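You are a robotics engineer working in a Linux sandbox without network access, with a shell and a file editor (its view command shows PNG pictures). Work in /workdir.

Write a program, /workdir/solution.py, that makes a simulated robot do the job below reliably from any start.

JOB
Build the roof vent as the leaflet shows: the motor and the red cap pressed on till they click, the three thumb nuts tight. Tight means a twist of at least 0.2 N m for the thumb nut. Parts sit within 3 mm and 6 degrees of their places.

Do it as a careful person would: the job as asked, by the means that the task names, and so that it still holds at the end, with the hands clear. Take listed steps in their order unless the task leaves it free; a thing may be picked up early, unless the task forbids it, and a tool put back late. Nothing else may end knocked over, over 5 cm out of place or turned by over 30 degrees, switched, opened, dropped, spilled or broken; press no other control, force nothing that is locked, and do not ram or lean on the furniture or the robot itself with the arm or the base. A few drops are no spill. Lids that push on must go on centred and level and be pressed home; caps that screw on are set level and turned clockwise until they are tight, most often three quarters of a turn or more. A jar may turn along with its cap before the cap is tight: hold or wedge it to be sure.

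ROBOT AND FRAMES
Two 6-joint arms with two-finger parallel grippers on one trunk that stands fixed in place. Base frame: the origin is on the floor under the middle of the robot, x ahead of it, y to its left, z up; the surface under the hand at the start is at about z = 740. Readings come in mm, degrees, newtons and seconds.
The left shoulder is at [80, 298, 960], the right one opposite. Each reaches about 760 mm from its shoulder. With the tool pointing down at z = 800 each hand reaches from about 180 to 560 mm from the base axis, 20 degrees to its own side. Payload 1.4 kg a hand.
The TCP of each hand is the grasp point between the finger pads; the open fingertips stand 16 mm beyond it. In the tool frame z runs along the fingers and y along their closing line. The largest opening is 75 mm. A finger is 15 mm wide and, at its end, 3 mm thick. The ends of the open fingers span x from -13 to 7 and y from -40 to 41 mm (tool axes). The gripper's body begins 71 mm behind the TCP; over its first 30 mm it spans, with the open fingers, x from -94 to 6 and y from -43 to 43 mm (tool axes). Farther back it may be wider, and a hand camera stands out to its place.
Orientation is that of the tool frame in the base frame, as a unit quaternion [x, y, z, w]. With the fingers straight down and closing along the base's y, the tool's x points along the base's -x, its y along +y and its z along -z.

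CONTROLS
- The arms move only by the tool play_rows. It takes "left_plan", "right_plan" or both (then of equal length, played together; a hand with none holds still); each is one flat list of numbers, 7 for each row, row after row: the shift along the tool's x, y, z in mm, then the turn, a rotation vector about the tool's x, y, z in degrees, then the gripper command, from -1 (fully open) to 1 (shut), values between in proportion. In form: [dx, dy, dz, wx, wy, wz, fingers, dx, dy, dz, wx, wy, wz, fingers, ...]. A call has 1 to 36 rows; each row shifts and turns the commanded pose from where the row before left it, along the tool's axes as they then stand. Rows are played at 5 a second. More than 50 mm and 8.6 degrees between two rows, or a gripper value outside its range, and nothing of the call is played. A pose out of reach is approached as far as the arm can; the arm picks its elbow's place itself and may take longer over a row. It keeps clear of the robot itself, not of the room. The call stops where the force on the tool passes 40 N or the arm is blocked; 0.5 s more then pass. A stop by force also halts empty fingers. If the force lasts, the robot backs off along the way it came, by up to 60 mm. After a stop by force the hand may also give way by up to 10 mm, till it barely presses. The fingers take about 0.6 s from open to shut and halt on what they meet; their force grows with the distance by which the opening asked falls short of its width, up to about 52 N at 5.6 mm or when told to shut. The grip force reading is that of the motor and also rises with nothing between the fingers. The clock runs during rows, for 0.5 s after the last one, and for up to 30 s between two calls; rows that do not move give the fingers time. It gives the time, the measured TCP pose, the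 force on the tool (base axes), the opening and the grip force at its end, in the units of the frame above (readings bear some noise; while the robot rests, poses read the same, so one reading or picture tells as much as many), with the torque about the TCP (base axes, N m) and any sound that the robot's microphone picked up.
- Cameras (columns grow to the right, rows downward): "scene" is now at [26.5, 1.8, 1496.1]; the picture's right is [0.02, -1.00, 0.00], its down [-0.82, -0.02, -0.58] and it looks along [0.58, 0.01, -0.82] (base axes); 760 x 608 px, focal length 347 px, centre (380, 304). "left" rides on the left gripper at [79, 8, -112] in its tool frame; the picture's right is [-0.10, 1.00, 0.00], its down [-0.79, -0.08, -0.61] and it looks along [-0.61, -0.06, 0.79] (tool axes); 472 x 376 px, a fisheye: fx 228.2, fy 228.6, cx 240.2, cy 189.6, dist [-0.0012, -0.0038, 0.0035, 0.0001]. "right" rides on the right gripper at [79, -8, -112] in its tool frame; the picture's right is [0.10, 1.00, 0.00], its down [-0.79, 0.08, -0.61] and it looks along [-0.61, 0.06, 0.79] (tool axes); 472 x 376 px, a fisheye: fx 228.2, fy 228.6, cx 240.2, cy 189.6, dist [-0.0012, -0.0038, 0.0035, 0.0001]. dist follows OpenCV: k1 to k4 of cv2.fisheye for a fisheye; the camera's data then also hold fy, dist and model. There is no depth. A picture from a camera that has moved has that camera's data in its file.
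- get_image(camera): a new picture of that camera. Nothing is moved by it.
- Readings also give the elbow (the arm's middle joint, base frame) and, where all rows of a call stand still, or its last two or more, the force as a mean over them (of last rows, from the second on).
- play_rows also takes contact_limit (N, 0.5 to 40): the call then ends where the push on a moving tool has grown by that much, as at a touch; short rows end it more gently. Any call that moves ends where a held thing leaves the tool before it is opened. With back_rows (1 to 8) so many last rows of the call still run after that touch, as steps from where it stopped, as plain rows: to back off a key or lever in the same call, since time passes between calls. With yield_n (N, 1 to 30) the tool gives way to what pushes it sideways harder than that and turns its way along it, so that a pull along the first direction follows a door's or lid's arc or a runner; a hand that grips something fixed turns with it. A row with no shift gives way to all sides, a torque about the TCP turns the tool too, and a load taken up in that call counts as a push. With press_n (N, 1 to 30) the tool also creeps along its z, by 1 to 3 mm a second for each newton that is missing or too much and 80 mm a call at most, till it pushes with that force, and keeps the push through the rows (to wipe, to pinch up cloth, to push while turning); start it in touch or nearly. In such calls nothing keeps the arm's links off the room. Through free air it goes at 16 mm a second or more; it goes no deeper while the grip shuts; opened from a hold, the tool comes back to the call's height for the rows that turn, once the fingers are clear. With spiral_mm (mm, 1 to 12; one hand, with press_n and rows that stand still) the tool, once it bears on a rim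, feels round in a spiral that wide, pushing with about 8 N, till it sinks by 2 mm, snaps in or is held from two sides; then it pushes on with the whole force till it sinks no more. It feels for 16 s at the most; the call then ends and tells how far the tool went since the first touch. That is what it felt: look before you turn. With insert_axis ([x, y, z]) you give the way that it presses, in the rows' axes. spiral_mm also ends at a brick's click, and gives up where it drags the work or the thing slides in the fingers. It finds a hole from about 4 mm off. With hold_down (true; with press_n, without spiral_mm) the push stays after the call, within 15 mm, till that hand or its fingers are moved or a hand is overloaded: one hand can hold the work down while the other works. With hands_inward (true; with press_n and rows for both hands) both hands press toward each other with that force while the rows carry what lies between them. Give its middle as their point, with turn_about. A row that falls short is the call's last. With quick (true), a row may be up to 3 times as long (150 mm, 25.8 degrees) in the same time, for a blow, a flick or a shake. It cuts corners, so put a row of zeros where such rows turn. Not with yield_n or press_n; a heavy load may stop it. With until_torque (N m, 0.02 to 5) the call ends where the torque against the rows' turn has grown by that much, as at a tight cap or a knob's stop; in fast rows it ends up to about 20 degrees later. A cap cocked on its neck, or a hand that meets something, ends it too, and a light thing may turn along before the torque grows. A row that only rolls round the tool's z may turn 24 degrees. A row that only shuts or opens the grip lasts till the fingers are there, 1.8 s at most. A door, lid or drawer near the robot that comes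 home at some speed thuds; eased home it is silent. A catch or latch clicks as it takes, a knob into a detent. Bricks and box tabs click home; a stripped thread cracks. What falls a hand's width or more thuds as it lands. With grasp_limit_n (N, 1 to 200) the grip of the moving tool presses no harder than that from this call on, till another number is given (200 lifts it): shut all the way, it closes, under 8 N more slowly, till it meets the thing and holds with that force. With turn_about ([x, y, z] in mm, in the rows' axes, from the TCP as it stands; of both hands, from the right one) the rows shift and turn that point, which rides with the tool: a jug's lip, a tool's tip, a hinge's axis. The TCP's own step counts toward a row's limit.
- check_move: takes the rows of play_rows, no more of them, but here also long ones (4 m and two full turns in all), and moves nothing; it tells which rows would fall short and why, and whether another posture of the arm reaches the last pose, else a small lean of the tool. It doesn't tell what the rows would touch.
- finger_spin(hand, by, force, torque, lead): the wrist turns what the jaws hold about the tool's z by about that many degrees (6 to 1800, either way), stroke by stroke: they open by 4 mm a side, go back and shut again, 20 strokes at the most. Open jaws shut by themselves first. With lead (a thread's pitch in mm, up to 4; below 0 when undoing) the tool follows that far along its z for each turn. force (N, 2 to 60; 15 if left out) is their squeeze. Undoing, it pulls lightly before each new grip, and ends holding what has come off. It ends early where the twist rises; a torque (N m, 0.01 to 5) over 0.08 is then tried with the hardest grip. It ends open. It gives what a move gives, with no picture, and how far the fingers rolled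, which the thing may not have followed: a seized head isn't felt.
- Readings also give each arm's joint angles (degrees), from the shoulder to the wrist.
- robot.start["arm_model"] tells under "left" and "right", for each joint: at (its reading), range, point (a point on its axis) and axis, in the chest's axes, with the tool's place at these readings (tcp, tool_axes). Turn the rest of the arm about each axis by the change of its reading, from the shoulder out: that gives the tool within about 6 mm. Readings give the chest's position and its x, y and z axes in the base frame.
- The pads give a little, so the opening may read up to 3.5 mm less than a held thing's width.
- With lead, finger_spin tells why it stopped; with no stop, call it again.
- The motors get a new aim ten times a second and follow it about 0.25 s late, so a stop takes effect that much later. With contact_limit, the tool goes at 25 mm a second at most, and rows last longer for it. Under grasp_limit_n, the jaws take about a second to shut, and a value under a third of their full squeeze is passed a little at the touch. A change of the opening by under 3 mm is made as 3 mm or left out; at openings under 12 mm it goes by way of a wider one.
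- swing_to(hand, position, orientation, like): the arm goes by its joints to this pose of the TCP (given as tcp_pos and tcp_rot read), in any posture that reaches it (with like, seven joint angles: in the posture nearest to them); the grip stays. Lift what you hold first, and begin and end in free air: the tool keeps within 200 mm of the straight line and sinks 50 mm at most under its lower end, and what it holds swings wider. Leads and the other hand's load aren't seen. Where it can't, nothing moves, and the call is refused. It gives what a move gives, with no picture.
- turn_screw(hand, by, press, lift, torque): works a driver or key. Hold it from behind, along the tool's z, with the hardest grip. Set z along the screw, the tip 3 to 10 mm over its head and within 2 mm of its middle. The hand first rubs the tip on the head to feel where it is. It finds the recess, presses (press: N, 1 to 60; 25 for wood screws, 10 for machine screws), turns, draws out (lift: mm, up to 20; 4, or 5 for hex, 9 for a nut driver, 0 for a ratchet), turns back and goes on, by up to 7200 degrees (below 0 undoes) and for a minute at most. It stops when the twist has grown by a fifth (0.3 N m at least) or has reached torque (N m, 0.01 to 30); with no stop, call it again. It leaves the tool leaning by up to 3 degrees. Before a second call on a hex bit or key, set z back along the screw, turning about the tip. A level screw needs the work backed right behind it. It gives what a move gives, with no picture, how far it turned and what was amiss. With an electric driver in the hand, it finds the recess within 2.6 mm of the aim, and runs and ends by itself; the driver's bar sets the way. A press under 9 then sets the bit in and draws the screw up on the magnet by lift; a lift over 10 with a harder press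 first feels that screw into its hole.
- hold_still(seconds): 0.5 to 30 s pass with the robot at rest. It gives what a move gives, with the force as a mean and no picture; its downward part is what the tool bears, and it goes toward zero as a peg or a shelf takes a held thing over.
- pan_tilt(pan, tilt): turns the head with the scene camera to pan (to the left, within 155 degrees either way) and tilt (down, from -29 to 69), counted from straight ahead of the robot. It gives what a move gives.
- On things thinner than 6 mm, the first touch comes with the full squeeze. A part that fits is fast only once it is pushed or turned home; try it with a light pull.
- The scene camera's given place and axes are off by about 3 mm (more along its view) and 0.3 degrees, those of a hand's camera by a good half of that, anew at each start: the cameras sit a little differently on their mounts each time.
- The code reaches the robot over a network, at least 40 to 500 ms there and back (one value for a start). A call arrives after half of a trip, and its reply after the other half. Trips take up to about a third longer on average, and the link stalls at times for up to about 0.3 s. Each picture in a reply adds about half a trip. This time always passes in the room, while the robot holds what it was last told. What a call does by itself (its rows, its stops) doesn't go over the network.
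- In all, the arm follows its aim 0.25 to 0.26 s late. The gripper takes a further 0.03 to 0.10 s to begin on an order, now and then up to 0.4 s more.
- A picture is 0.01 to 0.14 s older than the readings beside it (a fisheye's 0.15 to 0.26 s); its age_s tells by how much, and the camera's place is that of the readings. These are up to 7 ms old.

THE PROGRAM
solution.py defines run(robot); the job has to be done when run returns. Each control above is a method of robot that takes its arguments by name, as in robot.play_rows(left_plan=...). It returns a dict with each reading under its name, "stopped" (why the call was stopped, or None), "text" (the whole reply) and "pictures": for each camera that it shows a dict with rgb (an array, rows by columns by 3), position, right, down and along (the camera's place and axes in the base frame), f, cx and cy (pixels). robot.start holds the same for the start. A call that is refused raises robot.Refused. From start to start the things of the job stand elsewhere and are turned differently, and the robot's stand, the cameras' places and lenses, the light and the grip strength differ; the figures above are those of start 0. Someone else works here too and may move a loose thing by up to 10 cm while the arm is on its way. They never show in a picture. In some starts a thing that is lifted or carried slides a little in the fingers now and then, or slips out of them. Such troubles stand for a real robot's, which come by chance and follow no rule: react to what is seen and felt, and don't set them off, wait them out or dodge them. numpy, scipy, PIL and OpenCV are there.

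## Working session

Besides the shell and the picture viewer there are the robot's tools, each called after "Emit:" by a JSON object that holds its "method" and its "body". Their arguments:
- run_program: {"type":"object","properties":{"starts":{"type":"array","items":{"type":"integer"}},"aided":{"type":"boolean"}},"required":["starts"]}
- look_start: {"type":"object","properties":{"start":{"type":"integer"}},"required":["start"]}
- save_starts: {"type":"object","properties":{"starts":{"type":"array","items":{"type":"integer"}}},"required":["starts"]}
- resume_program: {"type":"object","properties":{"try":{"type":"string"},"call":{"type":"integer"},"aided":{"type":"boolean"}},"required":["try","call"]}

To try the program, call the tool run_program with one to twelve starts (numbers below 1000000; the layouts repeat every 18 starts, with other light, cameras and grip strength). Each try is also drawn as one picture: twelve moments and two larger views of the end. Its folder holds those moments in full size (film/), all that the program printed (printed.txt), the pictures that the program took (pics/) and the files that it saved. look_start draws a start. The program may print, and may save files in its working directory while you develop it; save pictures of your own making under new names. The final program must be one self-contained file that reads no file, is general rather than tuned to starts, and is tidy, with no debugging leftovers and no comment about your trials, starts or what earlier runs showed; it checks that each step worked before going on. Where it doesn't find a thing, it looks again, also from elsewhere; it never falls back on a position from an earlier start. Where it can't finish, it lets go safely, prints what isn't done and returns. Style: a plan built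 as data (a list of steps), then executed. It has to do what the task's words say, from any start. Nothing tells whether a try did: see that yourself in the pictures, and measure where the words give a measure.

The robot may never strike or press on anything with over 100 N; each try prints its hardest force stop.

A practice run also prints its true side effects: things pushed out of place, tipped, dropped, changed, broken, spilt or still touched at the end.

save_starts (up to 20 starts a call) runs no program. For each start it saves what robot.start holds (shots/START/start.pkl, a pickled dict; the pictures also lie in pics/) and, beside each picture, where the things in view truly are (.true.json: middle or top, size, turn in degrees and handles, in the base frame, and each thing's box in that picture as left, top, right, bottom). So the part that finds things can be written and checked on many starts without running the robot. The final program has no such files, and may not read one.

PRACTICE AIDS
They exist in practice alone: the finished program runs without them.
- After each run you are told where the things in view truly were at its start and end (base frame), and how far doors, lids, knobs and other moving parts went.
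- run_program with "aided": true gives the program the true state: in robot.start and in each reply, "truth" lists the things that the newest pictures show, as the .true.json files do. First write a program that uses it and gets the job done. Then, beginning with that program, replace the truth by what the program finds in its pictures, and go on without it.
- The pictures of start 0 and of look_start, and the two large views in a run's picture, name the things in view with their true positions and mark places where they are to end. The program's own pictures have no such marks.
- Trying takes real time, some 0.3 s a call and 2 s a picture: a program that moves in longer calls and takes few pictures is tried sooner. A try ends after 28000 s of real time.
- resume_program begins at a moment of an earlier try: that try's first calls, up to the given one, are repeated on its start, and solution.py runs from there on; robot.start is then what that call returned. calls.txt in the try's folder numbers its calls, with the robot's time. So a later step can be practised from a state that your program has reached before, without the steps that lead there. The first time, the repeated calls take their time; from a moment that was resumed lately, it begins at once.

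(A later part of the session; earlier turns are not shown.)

```bash
cd /workdir && wc -l src/*.py && cat src/a_math.py src/b_shape.py src/c_parts.py
```

```text
  137 src/a_math.py
  178 src/b_shape.py
  115 src/c_parts.py
  218 src/d_vision.py
  270 src/e_arm.py
  273 src/f_bench.py
  431 src/g_skills.py
   35 src/h_plan.py
 1657 total
"""Builds the roof vent: motor, fan wheel, cap, fly screen, sleeves, dome and thumb nuts.

The cameras find the parts and the hands by fitting outlines of known shapes to the edges in
their pictures. The arms lean their tools to reach the vent, and are set to a fraction of a
millimetre with short pulses against their joints' friction. Units: mm and degrees.
"""
import contextlib
import itertools
from dataclasses import dataclass

import cv2
import numpy as np
from scipy.ndimage import gaussian_filter1d
from scipy.spatial import ConvexHull, cKDTree
from scipy.spatial.transform import Rotation

TABLE = 740.0
UP = np.array([0.0, 0.0, 1.0])
EYE3 = np.eye(3)
norm = np.linalg.norm


class Trouble(Exception):
    """A step did not work out."""


class Lost(Trouble):
    """A part is not where it should be."""


# ---------------------------------------------------------------- geometry

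def rot(w):
    """Rotation matrix of a rotation vector."""
    return cv2.Rodrigues(np.radians(np.asarray(w, float)))[0]


def rotvec(R):
    return Rotation.from_matrix(R).as_rotvec(degrees=True)


def rot_z(a):
    return rot([0, 0, a])


def unit(v):
    return v / (norm(v, axis=-1, keepdims=True) + 1e-12)


def heading(v):
    return np.degrees(np.arctan2(v[1], v[0]))


def flat(a):
    """Level unit vector with this heading."""
    return rot_z(a)[:, 0]


def wrap(a, period=360):
    return (a + period / 2) % period - period / 2


def onto(a, b=UP):
    """The least turn that takes the direction a to b."""
    return rot(unit(np.cross(a, b)) * np.degrees(np.arccos(np.clip(a @ b, -1, 1))))


def leaning(az, lean):
    """Tool axes with level jaws, the fingers leaning from straight down toward heading az."""
    return rot_z(az) @ rot([0, -lean, 0]) @ np.diag([-1.0, 1.0, -1.0])


def facing(R):
    """The heading of a tool with these axes."""
    return heading(R[:, 1]) - 90


class Chain:
    """Kinematics of one arm (six joints, from the shoulder out)."""
    LOW = np.array([-148.0, -88, 2, -88, 2, -118])
    HIGH = np.array([173.0, 118, 175, 88, 178, 118])
    ZERO = np.array([0.0, 0, 90, 0, 90, 0])
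    TOOL = np.array([[0.0, 0, 1], [0, 1, 0], [-1, 0, 0]])

    def __init__(self, side):
        self.side, y = side, 300.0 * side
        self.points = np.array([[60, y, 919], [80, y, 960], [80, y, 1224], [325, y, 1284],
                                [399, y, 1324], [434.3, y, 1284]])
        self.axes = np.array([[0.0, 0, -side], [0, 1, 0], [0, 1, 0], [0, 1, 0], [0, 0, side], [-side, 0, 0]])
        self.tcp = np.array([565.3, y, 1240])

    def links(self, q):
        """TCP, tool axes, and each joint's place and axis."""
        R, t, points, axes = EYE3, np.zeros(3), [], []
        for axis, point, angle in zip(self.axes, self.points, q - self.ZERO):
            points.append(R @ point + t)
            axes.append(R @ axis)
            turn = rot(axis * angle)
            R, t = R @ turn, t + R @ (point - turn @ point)
        return R @ self.tcp + t, R @ self.TOOL, np.array(points), np.array(axes)

    def fk(self, q):
        return self.links(q)[:2]

    def jacobian(self, q, at=None):
        """Shift of a point (the TCP by default) and turn of the tool for a degree of each joint."""
        p, _, points, axes = self.links(q)
        return np.vstack([np.radians(np.cross(axes, (p if at is None else at) - points)).T, axes.T])

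    def ik(self, p, R):
        """Joint angles with the elbow up, or None where the pose is too far away."""
        wrist = p - 44 * R[:, 0] - 166.3 * R[:, 2] - [*self.points[0, :2], 960]
        az = heading(wrist)
        M = rot_z(-az) @ R
        yaw = np.degrees(np.arcsin(np.clip(M[1, 2], -1, 1)))
        pitch = np.arctan2(-M[2, 2], M[0, 2])
        rest = (rot([0, np.degrees(pitch), 0]) @ rot_z(yaw)).T @ M @ self.TOOL.T
        r = norm(wrist[:2]) - 20 - 74 * np.cos(pitch)
        h = wrist[2] + 74 * np.sin(pitch)
        upper, fore = 264, np.hypot(245, 60)
        c = (r * r + h * h - upper ** 2 - fore ** 2) / (2 * upper * fore)
        if abs(c) > 1:
            return None
        bend = np.arccos(c)
        shoulder = np.degrees(np.arctan2(r, h) - np.arctan2(fore * np.sin(bend), upper + fore * c))
        elbow = np.degrees(bend + np.arctan2(60, 245))
        return np.array([-self.side * az, shoulder, elbow, np.degrees(pitch) - shoulder - elbow + 90,
                         90 + self.side * yaw, -self.side * heading(rest[1:, 1])])

    @staticmethod
    def spare(q):
        """How much farther the arm could stretch."""
        return -99.0 if q is None else max(q[2] - 13.8, 0) ** 2 / 50

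    def room(self, q):
        """Degrees to the nearest joint limit; what the arm can still stretch counts likewise."""
        return -99.0 if q is None else min((q - self.LOW).min(), (self.HIGH - q).min(), (self.spare(q) - 5) / 1.5)
# ---------------------------------------------------------------- shapes and the things that have them

# How an edge shows. For some, the inside exceeds the outside in a mix of red, green and blue;
# for others, the inside has a paint: ranges of redness, yellowness and lightness (see View.paint).
ANY, LIGHT, DARK, COOL, BLUE, RED, GOLD, GREY, STEEL, WHITE = range(10)
CONTRASTS = {LIGHT: (.33, .33, .33), DARK: (-.33, -.33, -.33), COOL: (-1.2, 0, 1.2)}
PAINTS = {BLUE: ((-9, -.08), (-9, -.15), (2.8, 9)), RED: ((.6, 9), (-9, 9), (3, 9)), GOLD: ((0, .8), (.52, 9), (3.3, 9)),
          GREY: ((-.1, .19), (-.1, .26), (3.35, 4.8)), STEEL: ((-.1, .15), (-.15, .21), (0, 9)),
          WHITE: ((-.07, .08), (-.09, .12), (4.6, 9))}
GROUND = -2     # an edge on the ground shows only while its thing stands


def ring(r, z, at=(0, 0)):
    a = np.linspace(0, 2 * np.pi, int(24 + r), endpoint=False) if r > 30 else np.arange(32) * np.pi / 16
    return np.stack([at[0] + r * np.cos(a), at[1] + r * np.sin(a), np.full(len(a), z)], 1)


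def box(xs, ys, zs):
    return np.array(list(itertools.product(xs, ys, zs)), float)


class Shape:
    """Convex solids and thin tubes, with the edges that they show."""

    def __init__(self, gloss=np.inf):
        self.vertices = np.zeros((0, 3))
        self.solids, self.tubes, self.loops, self.walls, self.brows = [], [], [], [], []
        self.gloss = gloss      # over this height it mirrors the room when seen from the side

    def _store(self, points):
        self.vertices = np.vstack([self.vertices, points])
        return np.arange(len(self.vertices) - len(points), len(self.vertices))

    def solid(self, points, tint=None):
        """A convex solid; with a tint, its outline counts as an edge."""
        planes = np.unique(ConvexHull(points).equations.round(4), axis=0)
        middle = (points.min(0) + points.max(0)) / 2
        self.solids.append((self._store(points), tint, planes, middle, norm(points - middle, axis=1).max()))
        return self

    def lathe(self, profile, tint=None, at=(0, 0)):
        return self.solid(np.vstack([ring(r, z, at) for r, z in profile]), tint)

    def tube(self, r, low, high):
        self.tubes.append((r, low, high))
        return self

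    def flanks(self, r, low, high, tint):
        """The two upright edges of a cylinder's outline."""
        self.walls.append((self._store(ring(r, low)), self._store(ring(r, high)), tint))
        return self

    def loop(self, points, tint, cosines=(-1, 1), on=-1):
        """A level, anticlockwise edge (on a solid), used where its outward side faces the eye by a cosine in this range."""
        self.loops.append((self._store(points), tint, cosines, on))
        return self

    def brow(self, r, z, tint):
        """The near upper edge of a cylinder's wall; from the side, it stands in for a top that mirrors the room."""
        self.brows.append((self._store(ring(r, z)), tint))
        return self

    def edges(self, eye, step):
        """Samples on the edges seen from eye, a step apart in angle: vertex, next vertex, share of the way, tint, solid."""
        v, runs = self.vertices, []
        for k, (index, tint, _, middle, _) in enumerate(self.solids):
            if tint is not None:
                view = unit(middle - eye)
                across = unit(np.cross(view, [.1, .2, 1]))
                d = (v[index] - eye) @ np.array([across, np.cross(view, across), view]).T
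                hull = index[cv2.convexHull((1e3 * d[:, :2] / np.maximum(d[:, 2:], 1)).astype(np.float32),
                                            clockwise=True, returnPoints=False)[:, 0]]
                a, b = hull, np.roll(hull, -1)
                keep = (np.minimum(v[a, 2], v[b, 2]) < self.gloss) | (view[2] < -.3)
                runs.append((a[keep], b[keep], tint, k))
        for index, tint, (low, high), on in self.loops:
            a, b = index, np.roll(index, -1)
            cosine = (unit(np.cross(v[b] - v[a], UP)) * unit((eye - (v[a] + v[b]) / 2) * [1, 1, 0])).sum(1)
            keep = (cosine >= low - 1e-6) & (cosine <= high + 1e-6)
            edge_on = keep.all() and np.ptp(unit(v[a] - eye)[:, 2]) < 1.3 * step
            if keep.any() and not edge_on:
                runs.append((a[keep], b[keep], tint, on) if eye[2] > v[a[0], 2] else (b[keep], a[keep], tint, on))
        for index, tint in self.brows:
            near = unit(v[index] * [1, 1, 0]) @ unit((eye - v[index]).mean(0) * [1, 1, 0]) > .35
            if unit(v[index].mean(0) - eye)[2] >= -.3:
                runs.append((np.roll(index, -1)[near], index[near], tint, 0))
        for low, high, tint in self.walls:
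            sines = np.cross(unit((v[low] - eye) * [1, 1, 0]), unit(eye))[:, 2]
            right, left = [sines.argmin()], [sines.argmax()]
            runs += [(low[right], high[right], tint, -1), (high[left], low[left], tint, -1)]
        out = [np.zeros((0, 5))]
        for a, b, tint, k in runs:
            ends = np.r_[0, np.cumsum(norm(unit(v[a] - eye) - unit(v[b] - eye), axis=1))]
            count = int(np.clip(ends[-1] / step, 8, 160))
            at = np.interp((np.arange(count) + .5) / count * ends[-1], ends, np.arange(len(ends)))
            i = np.minimum(at.astype(int), len(a) - 1)
            out.append(np.c_[a[i], b[i], at - i, np.full(count, tint), np.full(count, k)])
        return np.vstack(out)

    def points(self, samples):
        """Places and tangents of edge samples."""
        a, b = self.vertices[samples[:, 0].astype(int)], self.vertices[samples[:, 1].astype(int)]
        return a + (b - a) * samples[:, 2:3], unit(b - a)

    def hides(self, X, eye, own, grow):
        """Which points X it hides from eye; own names the solid that each point is the outline of."""
        d = eye - X
        hidden = np.zeros(len(X), bool)
        for k, (_, _, planes, middle, radius) in enumerate(self.solids):
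            near = np.flatnonzero((norm(np.cross(middle - X, unit(d)), axis=1) < radius + 2) & (own != k) & ~hidden)
            if len(near):
                gap = X[near] @ planes[:, :3].T + planes[:, 3] - grow
                rate = d[near] @ planes[:, :3].T + 1e-9
                enter = np.where(rate < 0, -gap / rate, 0).max(1).clip(0)
                hidden[near] = enter < np.where(rate > 0, -gap / rate, 1).min(1).clip(None, 1)
        for r, low, high in self.tubes:
            a, b = (d[:, :2] ** 2).sum(1), (X[:, :2] * d[:, :2]).sum(1)
            disc = b * b - a * ((X[:, :2] ** 2).sum(1) - r * r)
            for sign in (-1, 1):
                t = (-b + sign * np.sqrt(disc.clip(0))) / a
                z = X[:, 2] + t * d[:, 2]
                hidden |= (disc > 0) & (t * norm(d, axis=1) > 6) & (t < 1) & (z > low) & (z < high)
        return hidden

    def cloud(self, spacing):
        """Points all over its solids' faces."""
        out = []
        for index, *_ in self.solids:
            for corners in self.vertices[index][ConvexHull(self.vertices[index]).simplices]:
                n = int(norm(corners - np.roll(corners, 1, 0), axis=1).max() / spacing) + 1
                out.extend(np.array([i, j, n - i - j]) / n @ corners for i in range(n + 1) for j in range(n + 1 - i))
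        out = np.array(out)
        return out[np.unique((out / spacing * 1.5).round(), axis=0, return_index=True)[1]]

    def distance(self, X):
        """Least distance of the points X from it, or a little less; negative inside."""
        best = 99.0
        for _, _, planes, middle, radius in self.solids:
            near = X[norm(X - middle, axis=1) < radius + 25]
            if len(near):
                best = min(best, (near @ planes[:, :3].T + planes[:, 3]).max(1).min())
        for r, low, high in self.tubes:
            best = min(best, np.max([abs(norm(X[:, :2], axis=1) - r) - 1.5, X[:, 2] - high, low - X[:, 2]], 0).min())
        return best


class Node:
    """A frame that rides on its parent, with or without a shape."""

    def __init__(self, shape=None, p=(0, 0, 0), R=EYE3, parent=None, kind=None):
        self.shape, self.p, self.R, self.parent, self.kind = shape, np.array(p, float), R, parent, kind

    def pose(self):
        if self.parent is None:
            return self.p, self.R
        p, R = self.parent.pose()
        return p + R @ self.p, R @ self.R

    def world(self, X):
        p, R = self.pose()
        return np.asarray(X, float) @ R.T + p

    def local(self, X):
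        p, R = self.pose()
        return (X - p) @ R

    def put(self, p, R, parent=None):
        """Sets its pose, given in the base frame, and its parent."""
        self.parent = parent
        self.p, self.R = (np.array(p, float), R) if parent is None else (parent.local(p), parent.pose()[1].T @ R)

    def attach(self, parent):
        self.put(*self.pose(), parent)

    def rides_on(self, other):
        return self is other or (self.parent is not None and self.parent.rides_on(other))


# ---------------------------------------------------------------- the kit and the hand

HOLDER_TOP, FLANGE, COLLAR_TOP, SHAFT_TOP, STUD_TOP = 32.0, 54.6, 65.2, 97.5, 116.8
STUD_CIRCLE, STUD_SPACING = 77.1, 120
STUDS = [STUD_CIRCLE * flat(k * STUD_SPACING) for k in range(3)]
DOME_BRIM = 23.7        # height of its holes


def vent_shape():
    """The given base: plinth, flange, collar, motor holder and studs. Its x points to the far stud."""
    vent = Shape().loop(box((-106.4, 106.4), (-106.4, 106.4), (51.2,))[[0, 2, 3, 1]], COOL)
    vent.loop(ring(99, FLANGE), LIGHT, (-1, -.4)).loop(ring(99, FLANGE), LIGHT, (0, 1)).loop(ring(54.7, COLLAR_TOP), DARK)
    vent.loop(ring(21.4, HOLDER_TOP), LIGHT, (-1, .3)).loop(ring(15.8, HOLDER_TOP), DARK)
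    vent.tube(55.7, 0, 64.9).tube(57.7, 40, 64.7).tube(98, 40, 54).tube(17, 0, 31.5).tube(20.3, 0, 31.5)
    for k in range(4):
        vent.solid(box((70, 105.4), (-105.4, 105.4), (0, 50.9)) @ rot_z(90 * k))
    for stud in STUDS:
        vent.lathe([(2.7, FLANGE), (2.7, STUD_TOP - .8), (1.9, STUD_TOP)], ANY, stud[:2])
    return vent


def motor_shape():
    motor = Shape().lathe([(14.8, 0), (15.8, 1), (15.8, 42.7), (14.3, 44.2)], STEEL).lathe([(6, 44), (6, 46.2)], GOLD)
    motor.lathe([(2.5, 45.4), (2.5, 82.2), (1.7, 83)], ANY)
    return motor.loop(ring(15.8, 16), ANY, (.4, 1), 0).loop(ring(15.8, 34.5), ANY, (.4, 1), 0)


def wheel_shape():
    wheel = Shape().lathe([(14.8, 0), (14.8, 22.8)], BLUE).loop(ring(14.8, 22.8), LIGHT, (0, 1)).loop(ring(2.8, 22.8), DARK)
    blade = np.vstack([box((14,), (-4.5, 4.5), (-.7, .7)), box((48.2,), (-15.3, 15.3), (-.7, .7))]) @ rot([-22.8, 0, 0]) + 5.8 * UP
    for k in range(7):
        wheel.solid(blade @ rot_z(k * 360 / 7), BLUE)
    return wheel


def cap_shape():
    return Shape(gloss=14).lathe([(9.15, 0), (9.15, 12.3), (7.6, 15), (4, 16.9), (.5, 17.4)], RED)


def screen_shape():
    screen = Shape().loop(ring(61.8, 47.5), DARK, (-1, -.2)).flanks(61.3, 2, 45, DARK)
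    screen.loop(ring(61.8, 0), DARK, (0, .6)).loop(ring(61.8, 0), DARK, (.6, 1), GROUND)
    return screen.loop(ring(59, 0), LIGHT, (-1, -.3)).loop(ring(59, 47.5), LIGHT, (.3, 1)).tube(60.5, 0, 47.5)


def sleeve_shape():
    return Shape().lathe([(6.7, 0), (6.7, 48.7)], GREY).loop(ring(3.1, 48.7), DARK)


def dome_shape():
    dome = Shape().lathe([(105, 0), (105, 4.3), (95.9, 22.4), (77, DOME_BRIM), (25, 32)], WHITE)
    return dome.lathe([(16.1, 31), (16.1, 53.8), (14.6, 55.3)], WHITE)


def nut_shape():
    nut = Shape(gloss=13).lathe([(13.3, 4.8), (13.3, 13.3), (12.7, 14)], GOLD)
    return nut.lathe([(7.6, 0), (7.6, 5.5)], GOLD).loop(ring(2.9, 14), DARK).brow(13.1, 14.3, GOLD)


@dataclass(eq=False)
class Kind:
    """A kind of thing. Its frame has its origin in the middle of its foot and z along its axis."""
    name: str
    shape: Shape
    radius: float
    height: float
    period: float = 0       # the range of turns in which it is looked for (0: it is round)
    width: float = 0        # between the jaws
    grip: float = 0         # height of the TCP over its foot
    ahead: float = 0        # how far the pinched spot lies ahead of the TCP
    aside: float = 0        # how far its axis lies beside the jaws
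    squeeze: float = 40     # N
    weight: float = 0       # N
    clarity: float = 1      # how well its edges show, beside those of a plain thing

    def pinched(self, gap):
        """Whether shut jaws with this gap hold it."""
        return max(self.width - 4.5, .6) < gap < self.width + 2.5


VENT = Kind('vent base', vent_shape(), 150, STUD_TOP, 48, clarity=.8)
BOARD = Kind('parts board', Shape().solid(box((-102.7, 102.7), (-51.5, 51.5), (2, 12.1)), ANY), 115, 12, 360, clarity=.5)
MOTOR = Kind('motor', motor_shape(), 16, 83, width=32, grip=42, ahead=2, squeeze=50, weight=1.3, clarity=.5)
WHEEL = Kind('fan wheel', wheel_shape(), 50, 23, 360 / 7, width=29.6, grip=27, ahead=4, clarity=.6)
CAP = Kind('red cap', cap_shape(), 9, 17.4, width=18, grip=18.5, ahead=4)
SCREEN = Kind('fly screen', screen_shape(), 62, 47.5, width=3, grip=42, aside=60.4)
SLEEVE = Kind('sleeve', sleeve_shape(), 6.7, 48.7, width=13.4, grip=44)
DOME = Kind('dome', dome_shape(), 105, 55.3, width=32.2, grip=52, ahead=2, squeeze=50, weight=1.3)
NUT = Kind('thumb nut', nut_shape(), 13.5, 14, width=26.5, grip=20, ahead=7, clarity=.8)

# What the parts board holds, and where on it.
ON_BOARD = {'motor': (MOTOR, (-77, 24, 4)), 'cap': (CAP, (-77, -32, 12)),
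            **{f'sleeve {k}': (SLEEVE, (75 - 50 * k, 28, 12)) for k in range(3)},
            **{f'nut {k}': (NUT, (75 - 50 * k, -28, 12)) for k in range(3)}}
ON_TABLE = {'wheel': WHEEL, 'screen': SCREEN, 'dome': DOME}


def finger_shape(side):
    tip = [(6, 0, 16), (-2, 0, 16), (6, 2.6, 16), (-2, 2.6, 16), (6, 0, -30), (-42, 0, -30), (6, 13, -30), (-42, 5, -30)]
    root = [(7.5, -1, -25), (-40, -1, -25), (7.5, 16, -25), (-40, 8, -25), *box((7.5, -94), (-1, 28), (-70,))]
    return Shape().solid(np.array(tip) * [1, side, 1], DARK).solid(np.array(root) * [1, side, 1])


FINGERS = {side: finger_shape(side) for side in (1, -1)}
PALM = Shape().solid(box((-94, 6), (-43, 43), (-101, -68))).solid(box((-74, -14), (-30, 30), (-220, -100)))
FINGER_POINTS = {side: shape.cloud(6) for side, shape in FINGERS.items()}
BODY_POINTS = np.vstack([PALM.cloud(12), Shape().solid(box((74, 103), (-22, 22), (-138, -108))).cloud(8),
                         Shape().solid(box((-14, 80), (-14, 14), (-160, -128))).cloud(10)])


def hand_points(gap):
    """Points all over a hand and its camera, in the tool's axes."""
    return np.vstack([BODY_POINTS] + [points + [0, side * gap / 2, 0] for side, points in FINGER_POINTS.items()])
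```

```bash
cd /workdir && cat src/d_vision.py
```

```text
# ---------------------------------------------------------------- pictures

class Camera(Node):
    """A node whose axes are a camera's right, down and along."""
    white = np.ones(3, np.float32)      # its colour cast


class View:
    """A picture, taken by a camera."""

    def __init__(self, data, node):
        self.node, self.image, self.maps = node, np.asarray(data['rgb'], np.float32), {}
        self.f = np.array([data['f'], data.get('fy', data['f'])])
        self.centre = np.array([data['cx'], data['cy']]) - .5
        self.dist = np.array(data['dist']) if data.get('model') == 'fisheye' else None
        self.image = self.image * (190 / np.percentile(self.image, 90))

    def balance(self, X):
        """Learns the camera's colour cast from points that are mostly white."""
        colour = np.median(sample(self.image, self.pixels(X)[None])[0], axis=0)
        self.node.white, self.maps = colour / colour.mean(), {}

    def pixels(self, X):
        Y = self.node.local(X)
        if self.dist is None:
            return Y[..., :2] / np.maximum(Y[..., 2:], 1) * self.f + self.centre
        r = norm(Y[..., :2], axis=-1, keepdims=True) + 1e-9
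        angle = np.arctan2(r, Y[..., 2:])
        return Y[..., :2] / r * angle * np.polyval([*self.dist[::-1], 1], angle ** 2) * self.f + self.centre

    def shows(self, uv):
        inside = ((uv > 4) & (uv < np.array(self.image.shape[1::-1]) - 5)).all(-1)
        return inside if self.dist is None else inside & (norm(uv - self.centre, axis=-1) < 240)

    def normals(self, X, tangents):
        uv = self.pixels(X)
        t = unit(self.pixels(X + .1 * tangents) - uv)
        return uv, np.stack([-t[..., 1], t[..., 0]], -1)

    def samples(self, body, scene, spacing=3.0):
        """The body's edge samples that nothing in the scene hides."""
        eye = self.node.pose()[0]
        samples = body.shape.edges(body.local(eye), spacing / self.f[0])
        X = body.world(body.shape.points(samples)[0])
        held = body.parent is not None and body.parent.kind is None
        seen = self.shows(self.pixels(X)) & ~(held & (samples[:, 4] == GROUND))
        for other in scene:
            if seen.any():
                own = samples[seen, 4] if other is body else np.full(seen.sum(), -1)
                grow = 1.5 if other.kind is None and other is not body else -.4
                seen[seen] = ~other.shape.hides(other.local(X[seen]), other.local(eye), own, grow)
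        return samples[seen]

    def paint(self, tint, blur):
        """A map of how like a paint the picture is, from 0 to 1."""
        if (tint, blur) not in self.maps:
            r, g, b = np.moveaxis(cv2.GaussianBlur(self.image, (0, 0), .6) / self.node.white + 8, 2, 0)
            features = np.log(r / g), np.log(g / b), np.log((r + g + b) / 3)
            within = [np.minimum(x - low, high - x) / soft for x, (low, high), soft in zip(features, PAINTS[tint], (.06, .08, .25))]
            self.maps[tint, blur] = cv2.GaussianBlur((.5 + np.min(within, 0)).clip(0, 1), (0, 0), .7 * blur)
        return self.maps[tint, blur]

    def slopes(self, blur):
        """Maps of how the blurred picture's colours change from column to column, and from row to row."""
        if blur not in self.maps:
            soft = cv2.GaussianBlur(self.image, (0, 0), blur)
            self.maps[blur] = [270 * blur * slope / (soft.sum(2, keepdims=True) + 60) for slope in np.gradient(soft, axis=(1, 0))]
        return self.maps[blur]

    def edge_offsets(self, uv, normals, tints, reach):
        """How far along its normal each sample's edge lies, and how strong it is (0: none found)."""
        s = np.arange(-np.ceil(reach) - 1.5, np.ceil(reach) + 1.6, .5)
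        lines, along = uv[:, None] + normals[:, None] * s[:, None], normals[:, None, ::-1] * [1, -1]
        strip = sum(sample(self.image, lines + k * along, cv2.INTER_CUBIC) for k in (-1, 0, 1)) / 3
        slope, s = (strip[:, :-4] - strip[:, 4:]) / 2, s[3:-3]
        g, fitting = np.zeros(slope.shape[:2]), np.ones((len(uv), len(s)))
        for tint in np.unique(tints):
            pick = tints == tint
            g[pick] = contrast(slope[pick], tint)
            if tint in PAINTS:
                fitting[pick] = sample(self.paint(tint, .5), lines[pick, :-6]) > .3
        before, here, after = g[:, :-2], g[:, 1:-1], g[:, 2:]
        score = np.where((here >= before) & (here > after), here, 0) * fitting * np.exp(-.7 * (s / reach) ** 2)
        at = np.arange(len(uv)), score.argmax(1)
        bend = np.minimum(before[at] - 2 * here[at] + after[at], -1e-6)
        return s[at[1]] + .25 * (before[at] - after[at]) / bend, np.where(score[at] > 2, here[at], 0)

    def edge_scores(self, X, tangents, tints, blur):
        """How well the picture bears out each of many guesses (first axis) of a set of edges: -1 to 1."""
        uv, normals = self.normals(X, tangents)
        slope = -sum(sample(slopes, uv) * normals[..., k, None] for k, slopes in enumerate(self.slopes(blur)))
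        score = np.zeros(uv.shape[:2])
        for tint in np.unique(tints):
            pick = tints == tint
            edge = np.tanh((contrast(slope[:, pick], tint) - 4 * (tint == ANY)) / 14)
            if tint in PAINTS:
                inside, outside = (sample(self.paint(tint, blur), uv[:, pick] + k * blur * normals[:, pick]) for k in (-1.2, 1.2))
                edge = .5 * inside * edge + .7 * (inside - outside)
            score[:, pick] = edge
        return (score * self.shows(uv)).mean(1)


def contrast(slope, tint):
    return slope @ CONTRASTS[tint] if tint in CONTRASTS else np.sqrt((slope ** 2).mean(-1))


def sample(image, uv, how=cv2.INTER_LINEAR):
    uv = uv.astype(np.float32)
    return cv2.remap(image, uv[..., 0], uv[..., 1], how, borderMode=cv2.BORDER_REPLICATE)


def gather(view, bodies, scene, spacing):
    """Places, tangents and tints of the bodies' visible edge samples, in the base frame."""
    found = []
    for body in bodies:
        samples = view.samples(body, scene, spacing)
        X, tangents = body.shape.points(samples)
        found.append((body.world(X), tangents @ body.pose()[1].T, samples[:, 3].astype(int)))
    return [np.concatenate(column) for column in zip(*found)]


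def sweep(view, bodies, scene, pivot, guesses, blur, spacing=6.0):
    """Scores guesses (shift, rotation vector about pivot) of where the bodies are, all moved as one."""
    X, tangents, tints = gather(view, bodies, scene, spacing)
    if len(X) < 6:
        return np.zeros(len(guesses))
    scores = []
    for part in np.array_split(guesses, 1 + len(guesses) * len(X) // 150000):
        turns = Rotation.from_rotvec(part[:, 3:], degrees=True).as_matrix().transpose(0, 2, 1)
        scores.append(view.edge_scores((X - pivot) @ turns + pivot + part[:, None, :3], tangents @ turns, tints, blur))
    return np.concatenate(scores)


def grid(*ranges):
    """All combinations of values, each range given as (half width, step), or 0."""
    return np.array(list(itertools.product(*[np.arange(-(r[0] // r[1]), r[0] // r[1] + 1) * r[1] if r else [0.0]
                                             for r in ranges])), float)


def axes_of(picture):
    """The camera's right, down and along, as the columns of a true rotation."""
    u, _, v = np.linalg.svd(np.array([picture['right'], picture['down'], picture['along']], float).T)
    return u @ v


class Fit:
    """Moves the free nodes till the bodies' edges lie on the edges in the views.

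    free maps each node to the spread expected of its shift and turn, in its parent's axes:
    six standard deviations (0: fixed) or a matrix whose columns are the ways it may be off.
    Afterwards, share[body] tells what part of the body's visible edge was borne out, merit
    rates the whole fit, and spread[node] is the covariance of the node's shift and turn.
    """

    def __init__(self, views, bodies, scene, free, reaches=(4, 2.5, 1.5, 1.5), origins=None):
        self.ways = {node: np.diag(s)[:, np.array(s) > 0] if np.ndim(s) == 1 else s for node, s in free.items()}
        self.origins = {node: (node.p, node.R) for node in free} | (origins or {})
        x = np.concatenate([np.linalg.lstsq(ways, np.r_[node.p - self.origins[node][0], rotvec(node.R @ self.origins[node][1].T)],
                                            rcond=None)[0] for node, ways in self.ways.items()])
        for reach in reaches:
            self.matches = [m for view in views for body in bodies if (m := self.match(view, body, scene, reach))]
            x = self.solve(x, max(.35, reach / 4))
        self.poses = {node: (node.p, node.R) for node in free}
        self.tally(bodies)

    @staticmethod
    def match(view, body, scene, reach):
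        samples = view.samples(body, scene)
        if not len(samples):
            return None
        X, tangents = body.shape.points(samples)
        uv, normals = view.normals(body.world(X), tangents @ body.pose()[1].T)
        offsets, strength = view.edge_offsets(uv, normals, samples[:, 3].astype(int), reach)
        return view, body, X, uv + normals * offsets[:, None], normals, strength / (strength + 4), samples

    def place(self, x):
        for node, ways in self.ways.items():
            change, x = ways @ x[:ways.shape[1]], x[ways.shape[1]:]
            node.p, node.R = self.origins[node][0] + change[:3], rot(change[3:]) @ self.origins[node][1]

    def misses(self, x=None):
        if x is not None:
            self.place(x)
        return [((view.pixels(body.world(X)) - uv) * normals).sum(1) for view, body, X, uv, normals, *_ in self.matches]

    def solve(self, x, scale):
        """One robust step. Each body may look a little fatter or thinner in each view, as blur makes it."""
        self.covariance = np.eye(len(x))
        if self.matches:
            r = np.concatenate(self.misses(x))
            J = np.stack([np.concatenate(self.misses(x + 1e-3 * e)) - r for e in np.eye(len(x))], 1) / 1e-3
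            J = np.hstack([J, .3 * np.repeat(np.eye(len(self.matches)), [len(m[2]) for m in self.matches], 0)])
            trust = np.concatenate([m[5] for m in self.matches]) / 3
            y = start = np.r_[x, np.zeros(len(self.matches))]
            for _ in range(6):
                miss = r + J @ (y - start)
                w = trust / (scale ** 2 + miss ** 2)
                covariance = np.linalg.inv(J.T @ (J * w[:, None]) + np.eye(len(y)))
                y = y - covariance @ (J.T @ (w * miss) + y)
            x, self.covariance = y[:len(x)], covariance[:len(x), :len(x)]
        self.place(x)
        return x

    def tally(self, bodies):
        hits, self.merit = {body: [] for body in bodies}, 0
        for (view, body, X, _, _, strength, _), miss in zip(self.matches, self.misses()):
            scale = view.f[0] / norm(view.node.local(body.world(X)), axis=1)
            hit = (abs(miss) < (.6 * scale).clip(.8, 1.2)) & (strength > 0)
            hits[body].extend(hit)
            self.merit += min(len(hit), 40) * (hit.mean() - .35)
        self.count = {body: len(h) for body, h in hits.items()}
        self.share = {body: np.sum(h) / max(len(h), 6) for body, h in hits.items()}
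        covariance, self.spread = self.covariance, {}
        for node, ways in self.ways.items():
            n = ways.shape[1]
            self.spread[node], covariance = ways @ covariance[:n, :n] @ ways.T, covariance[n:, n:]
```

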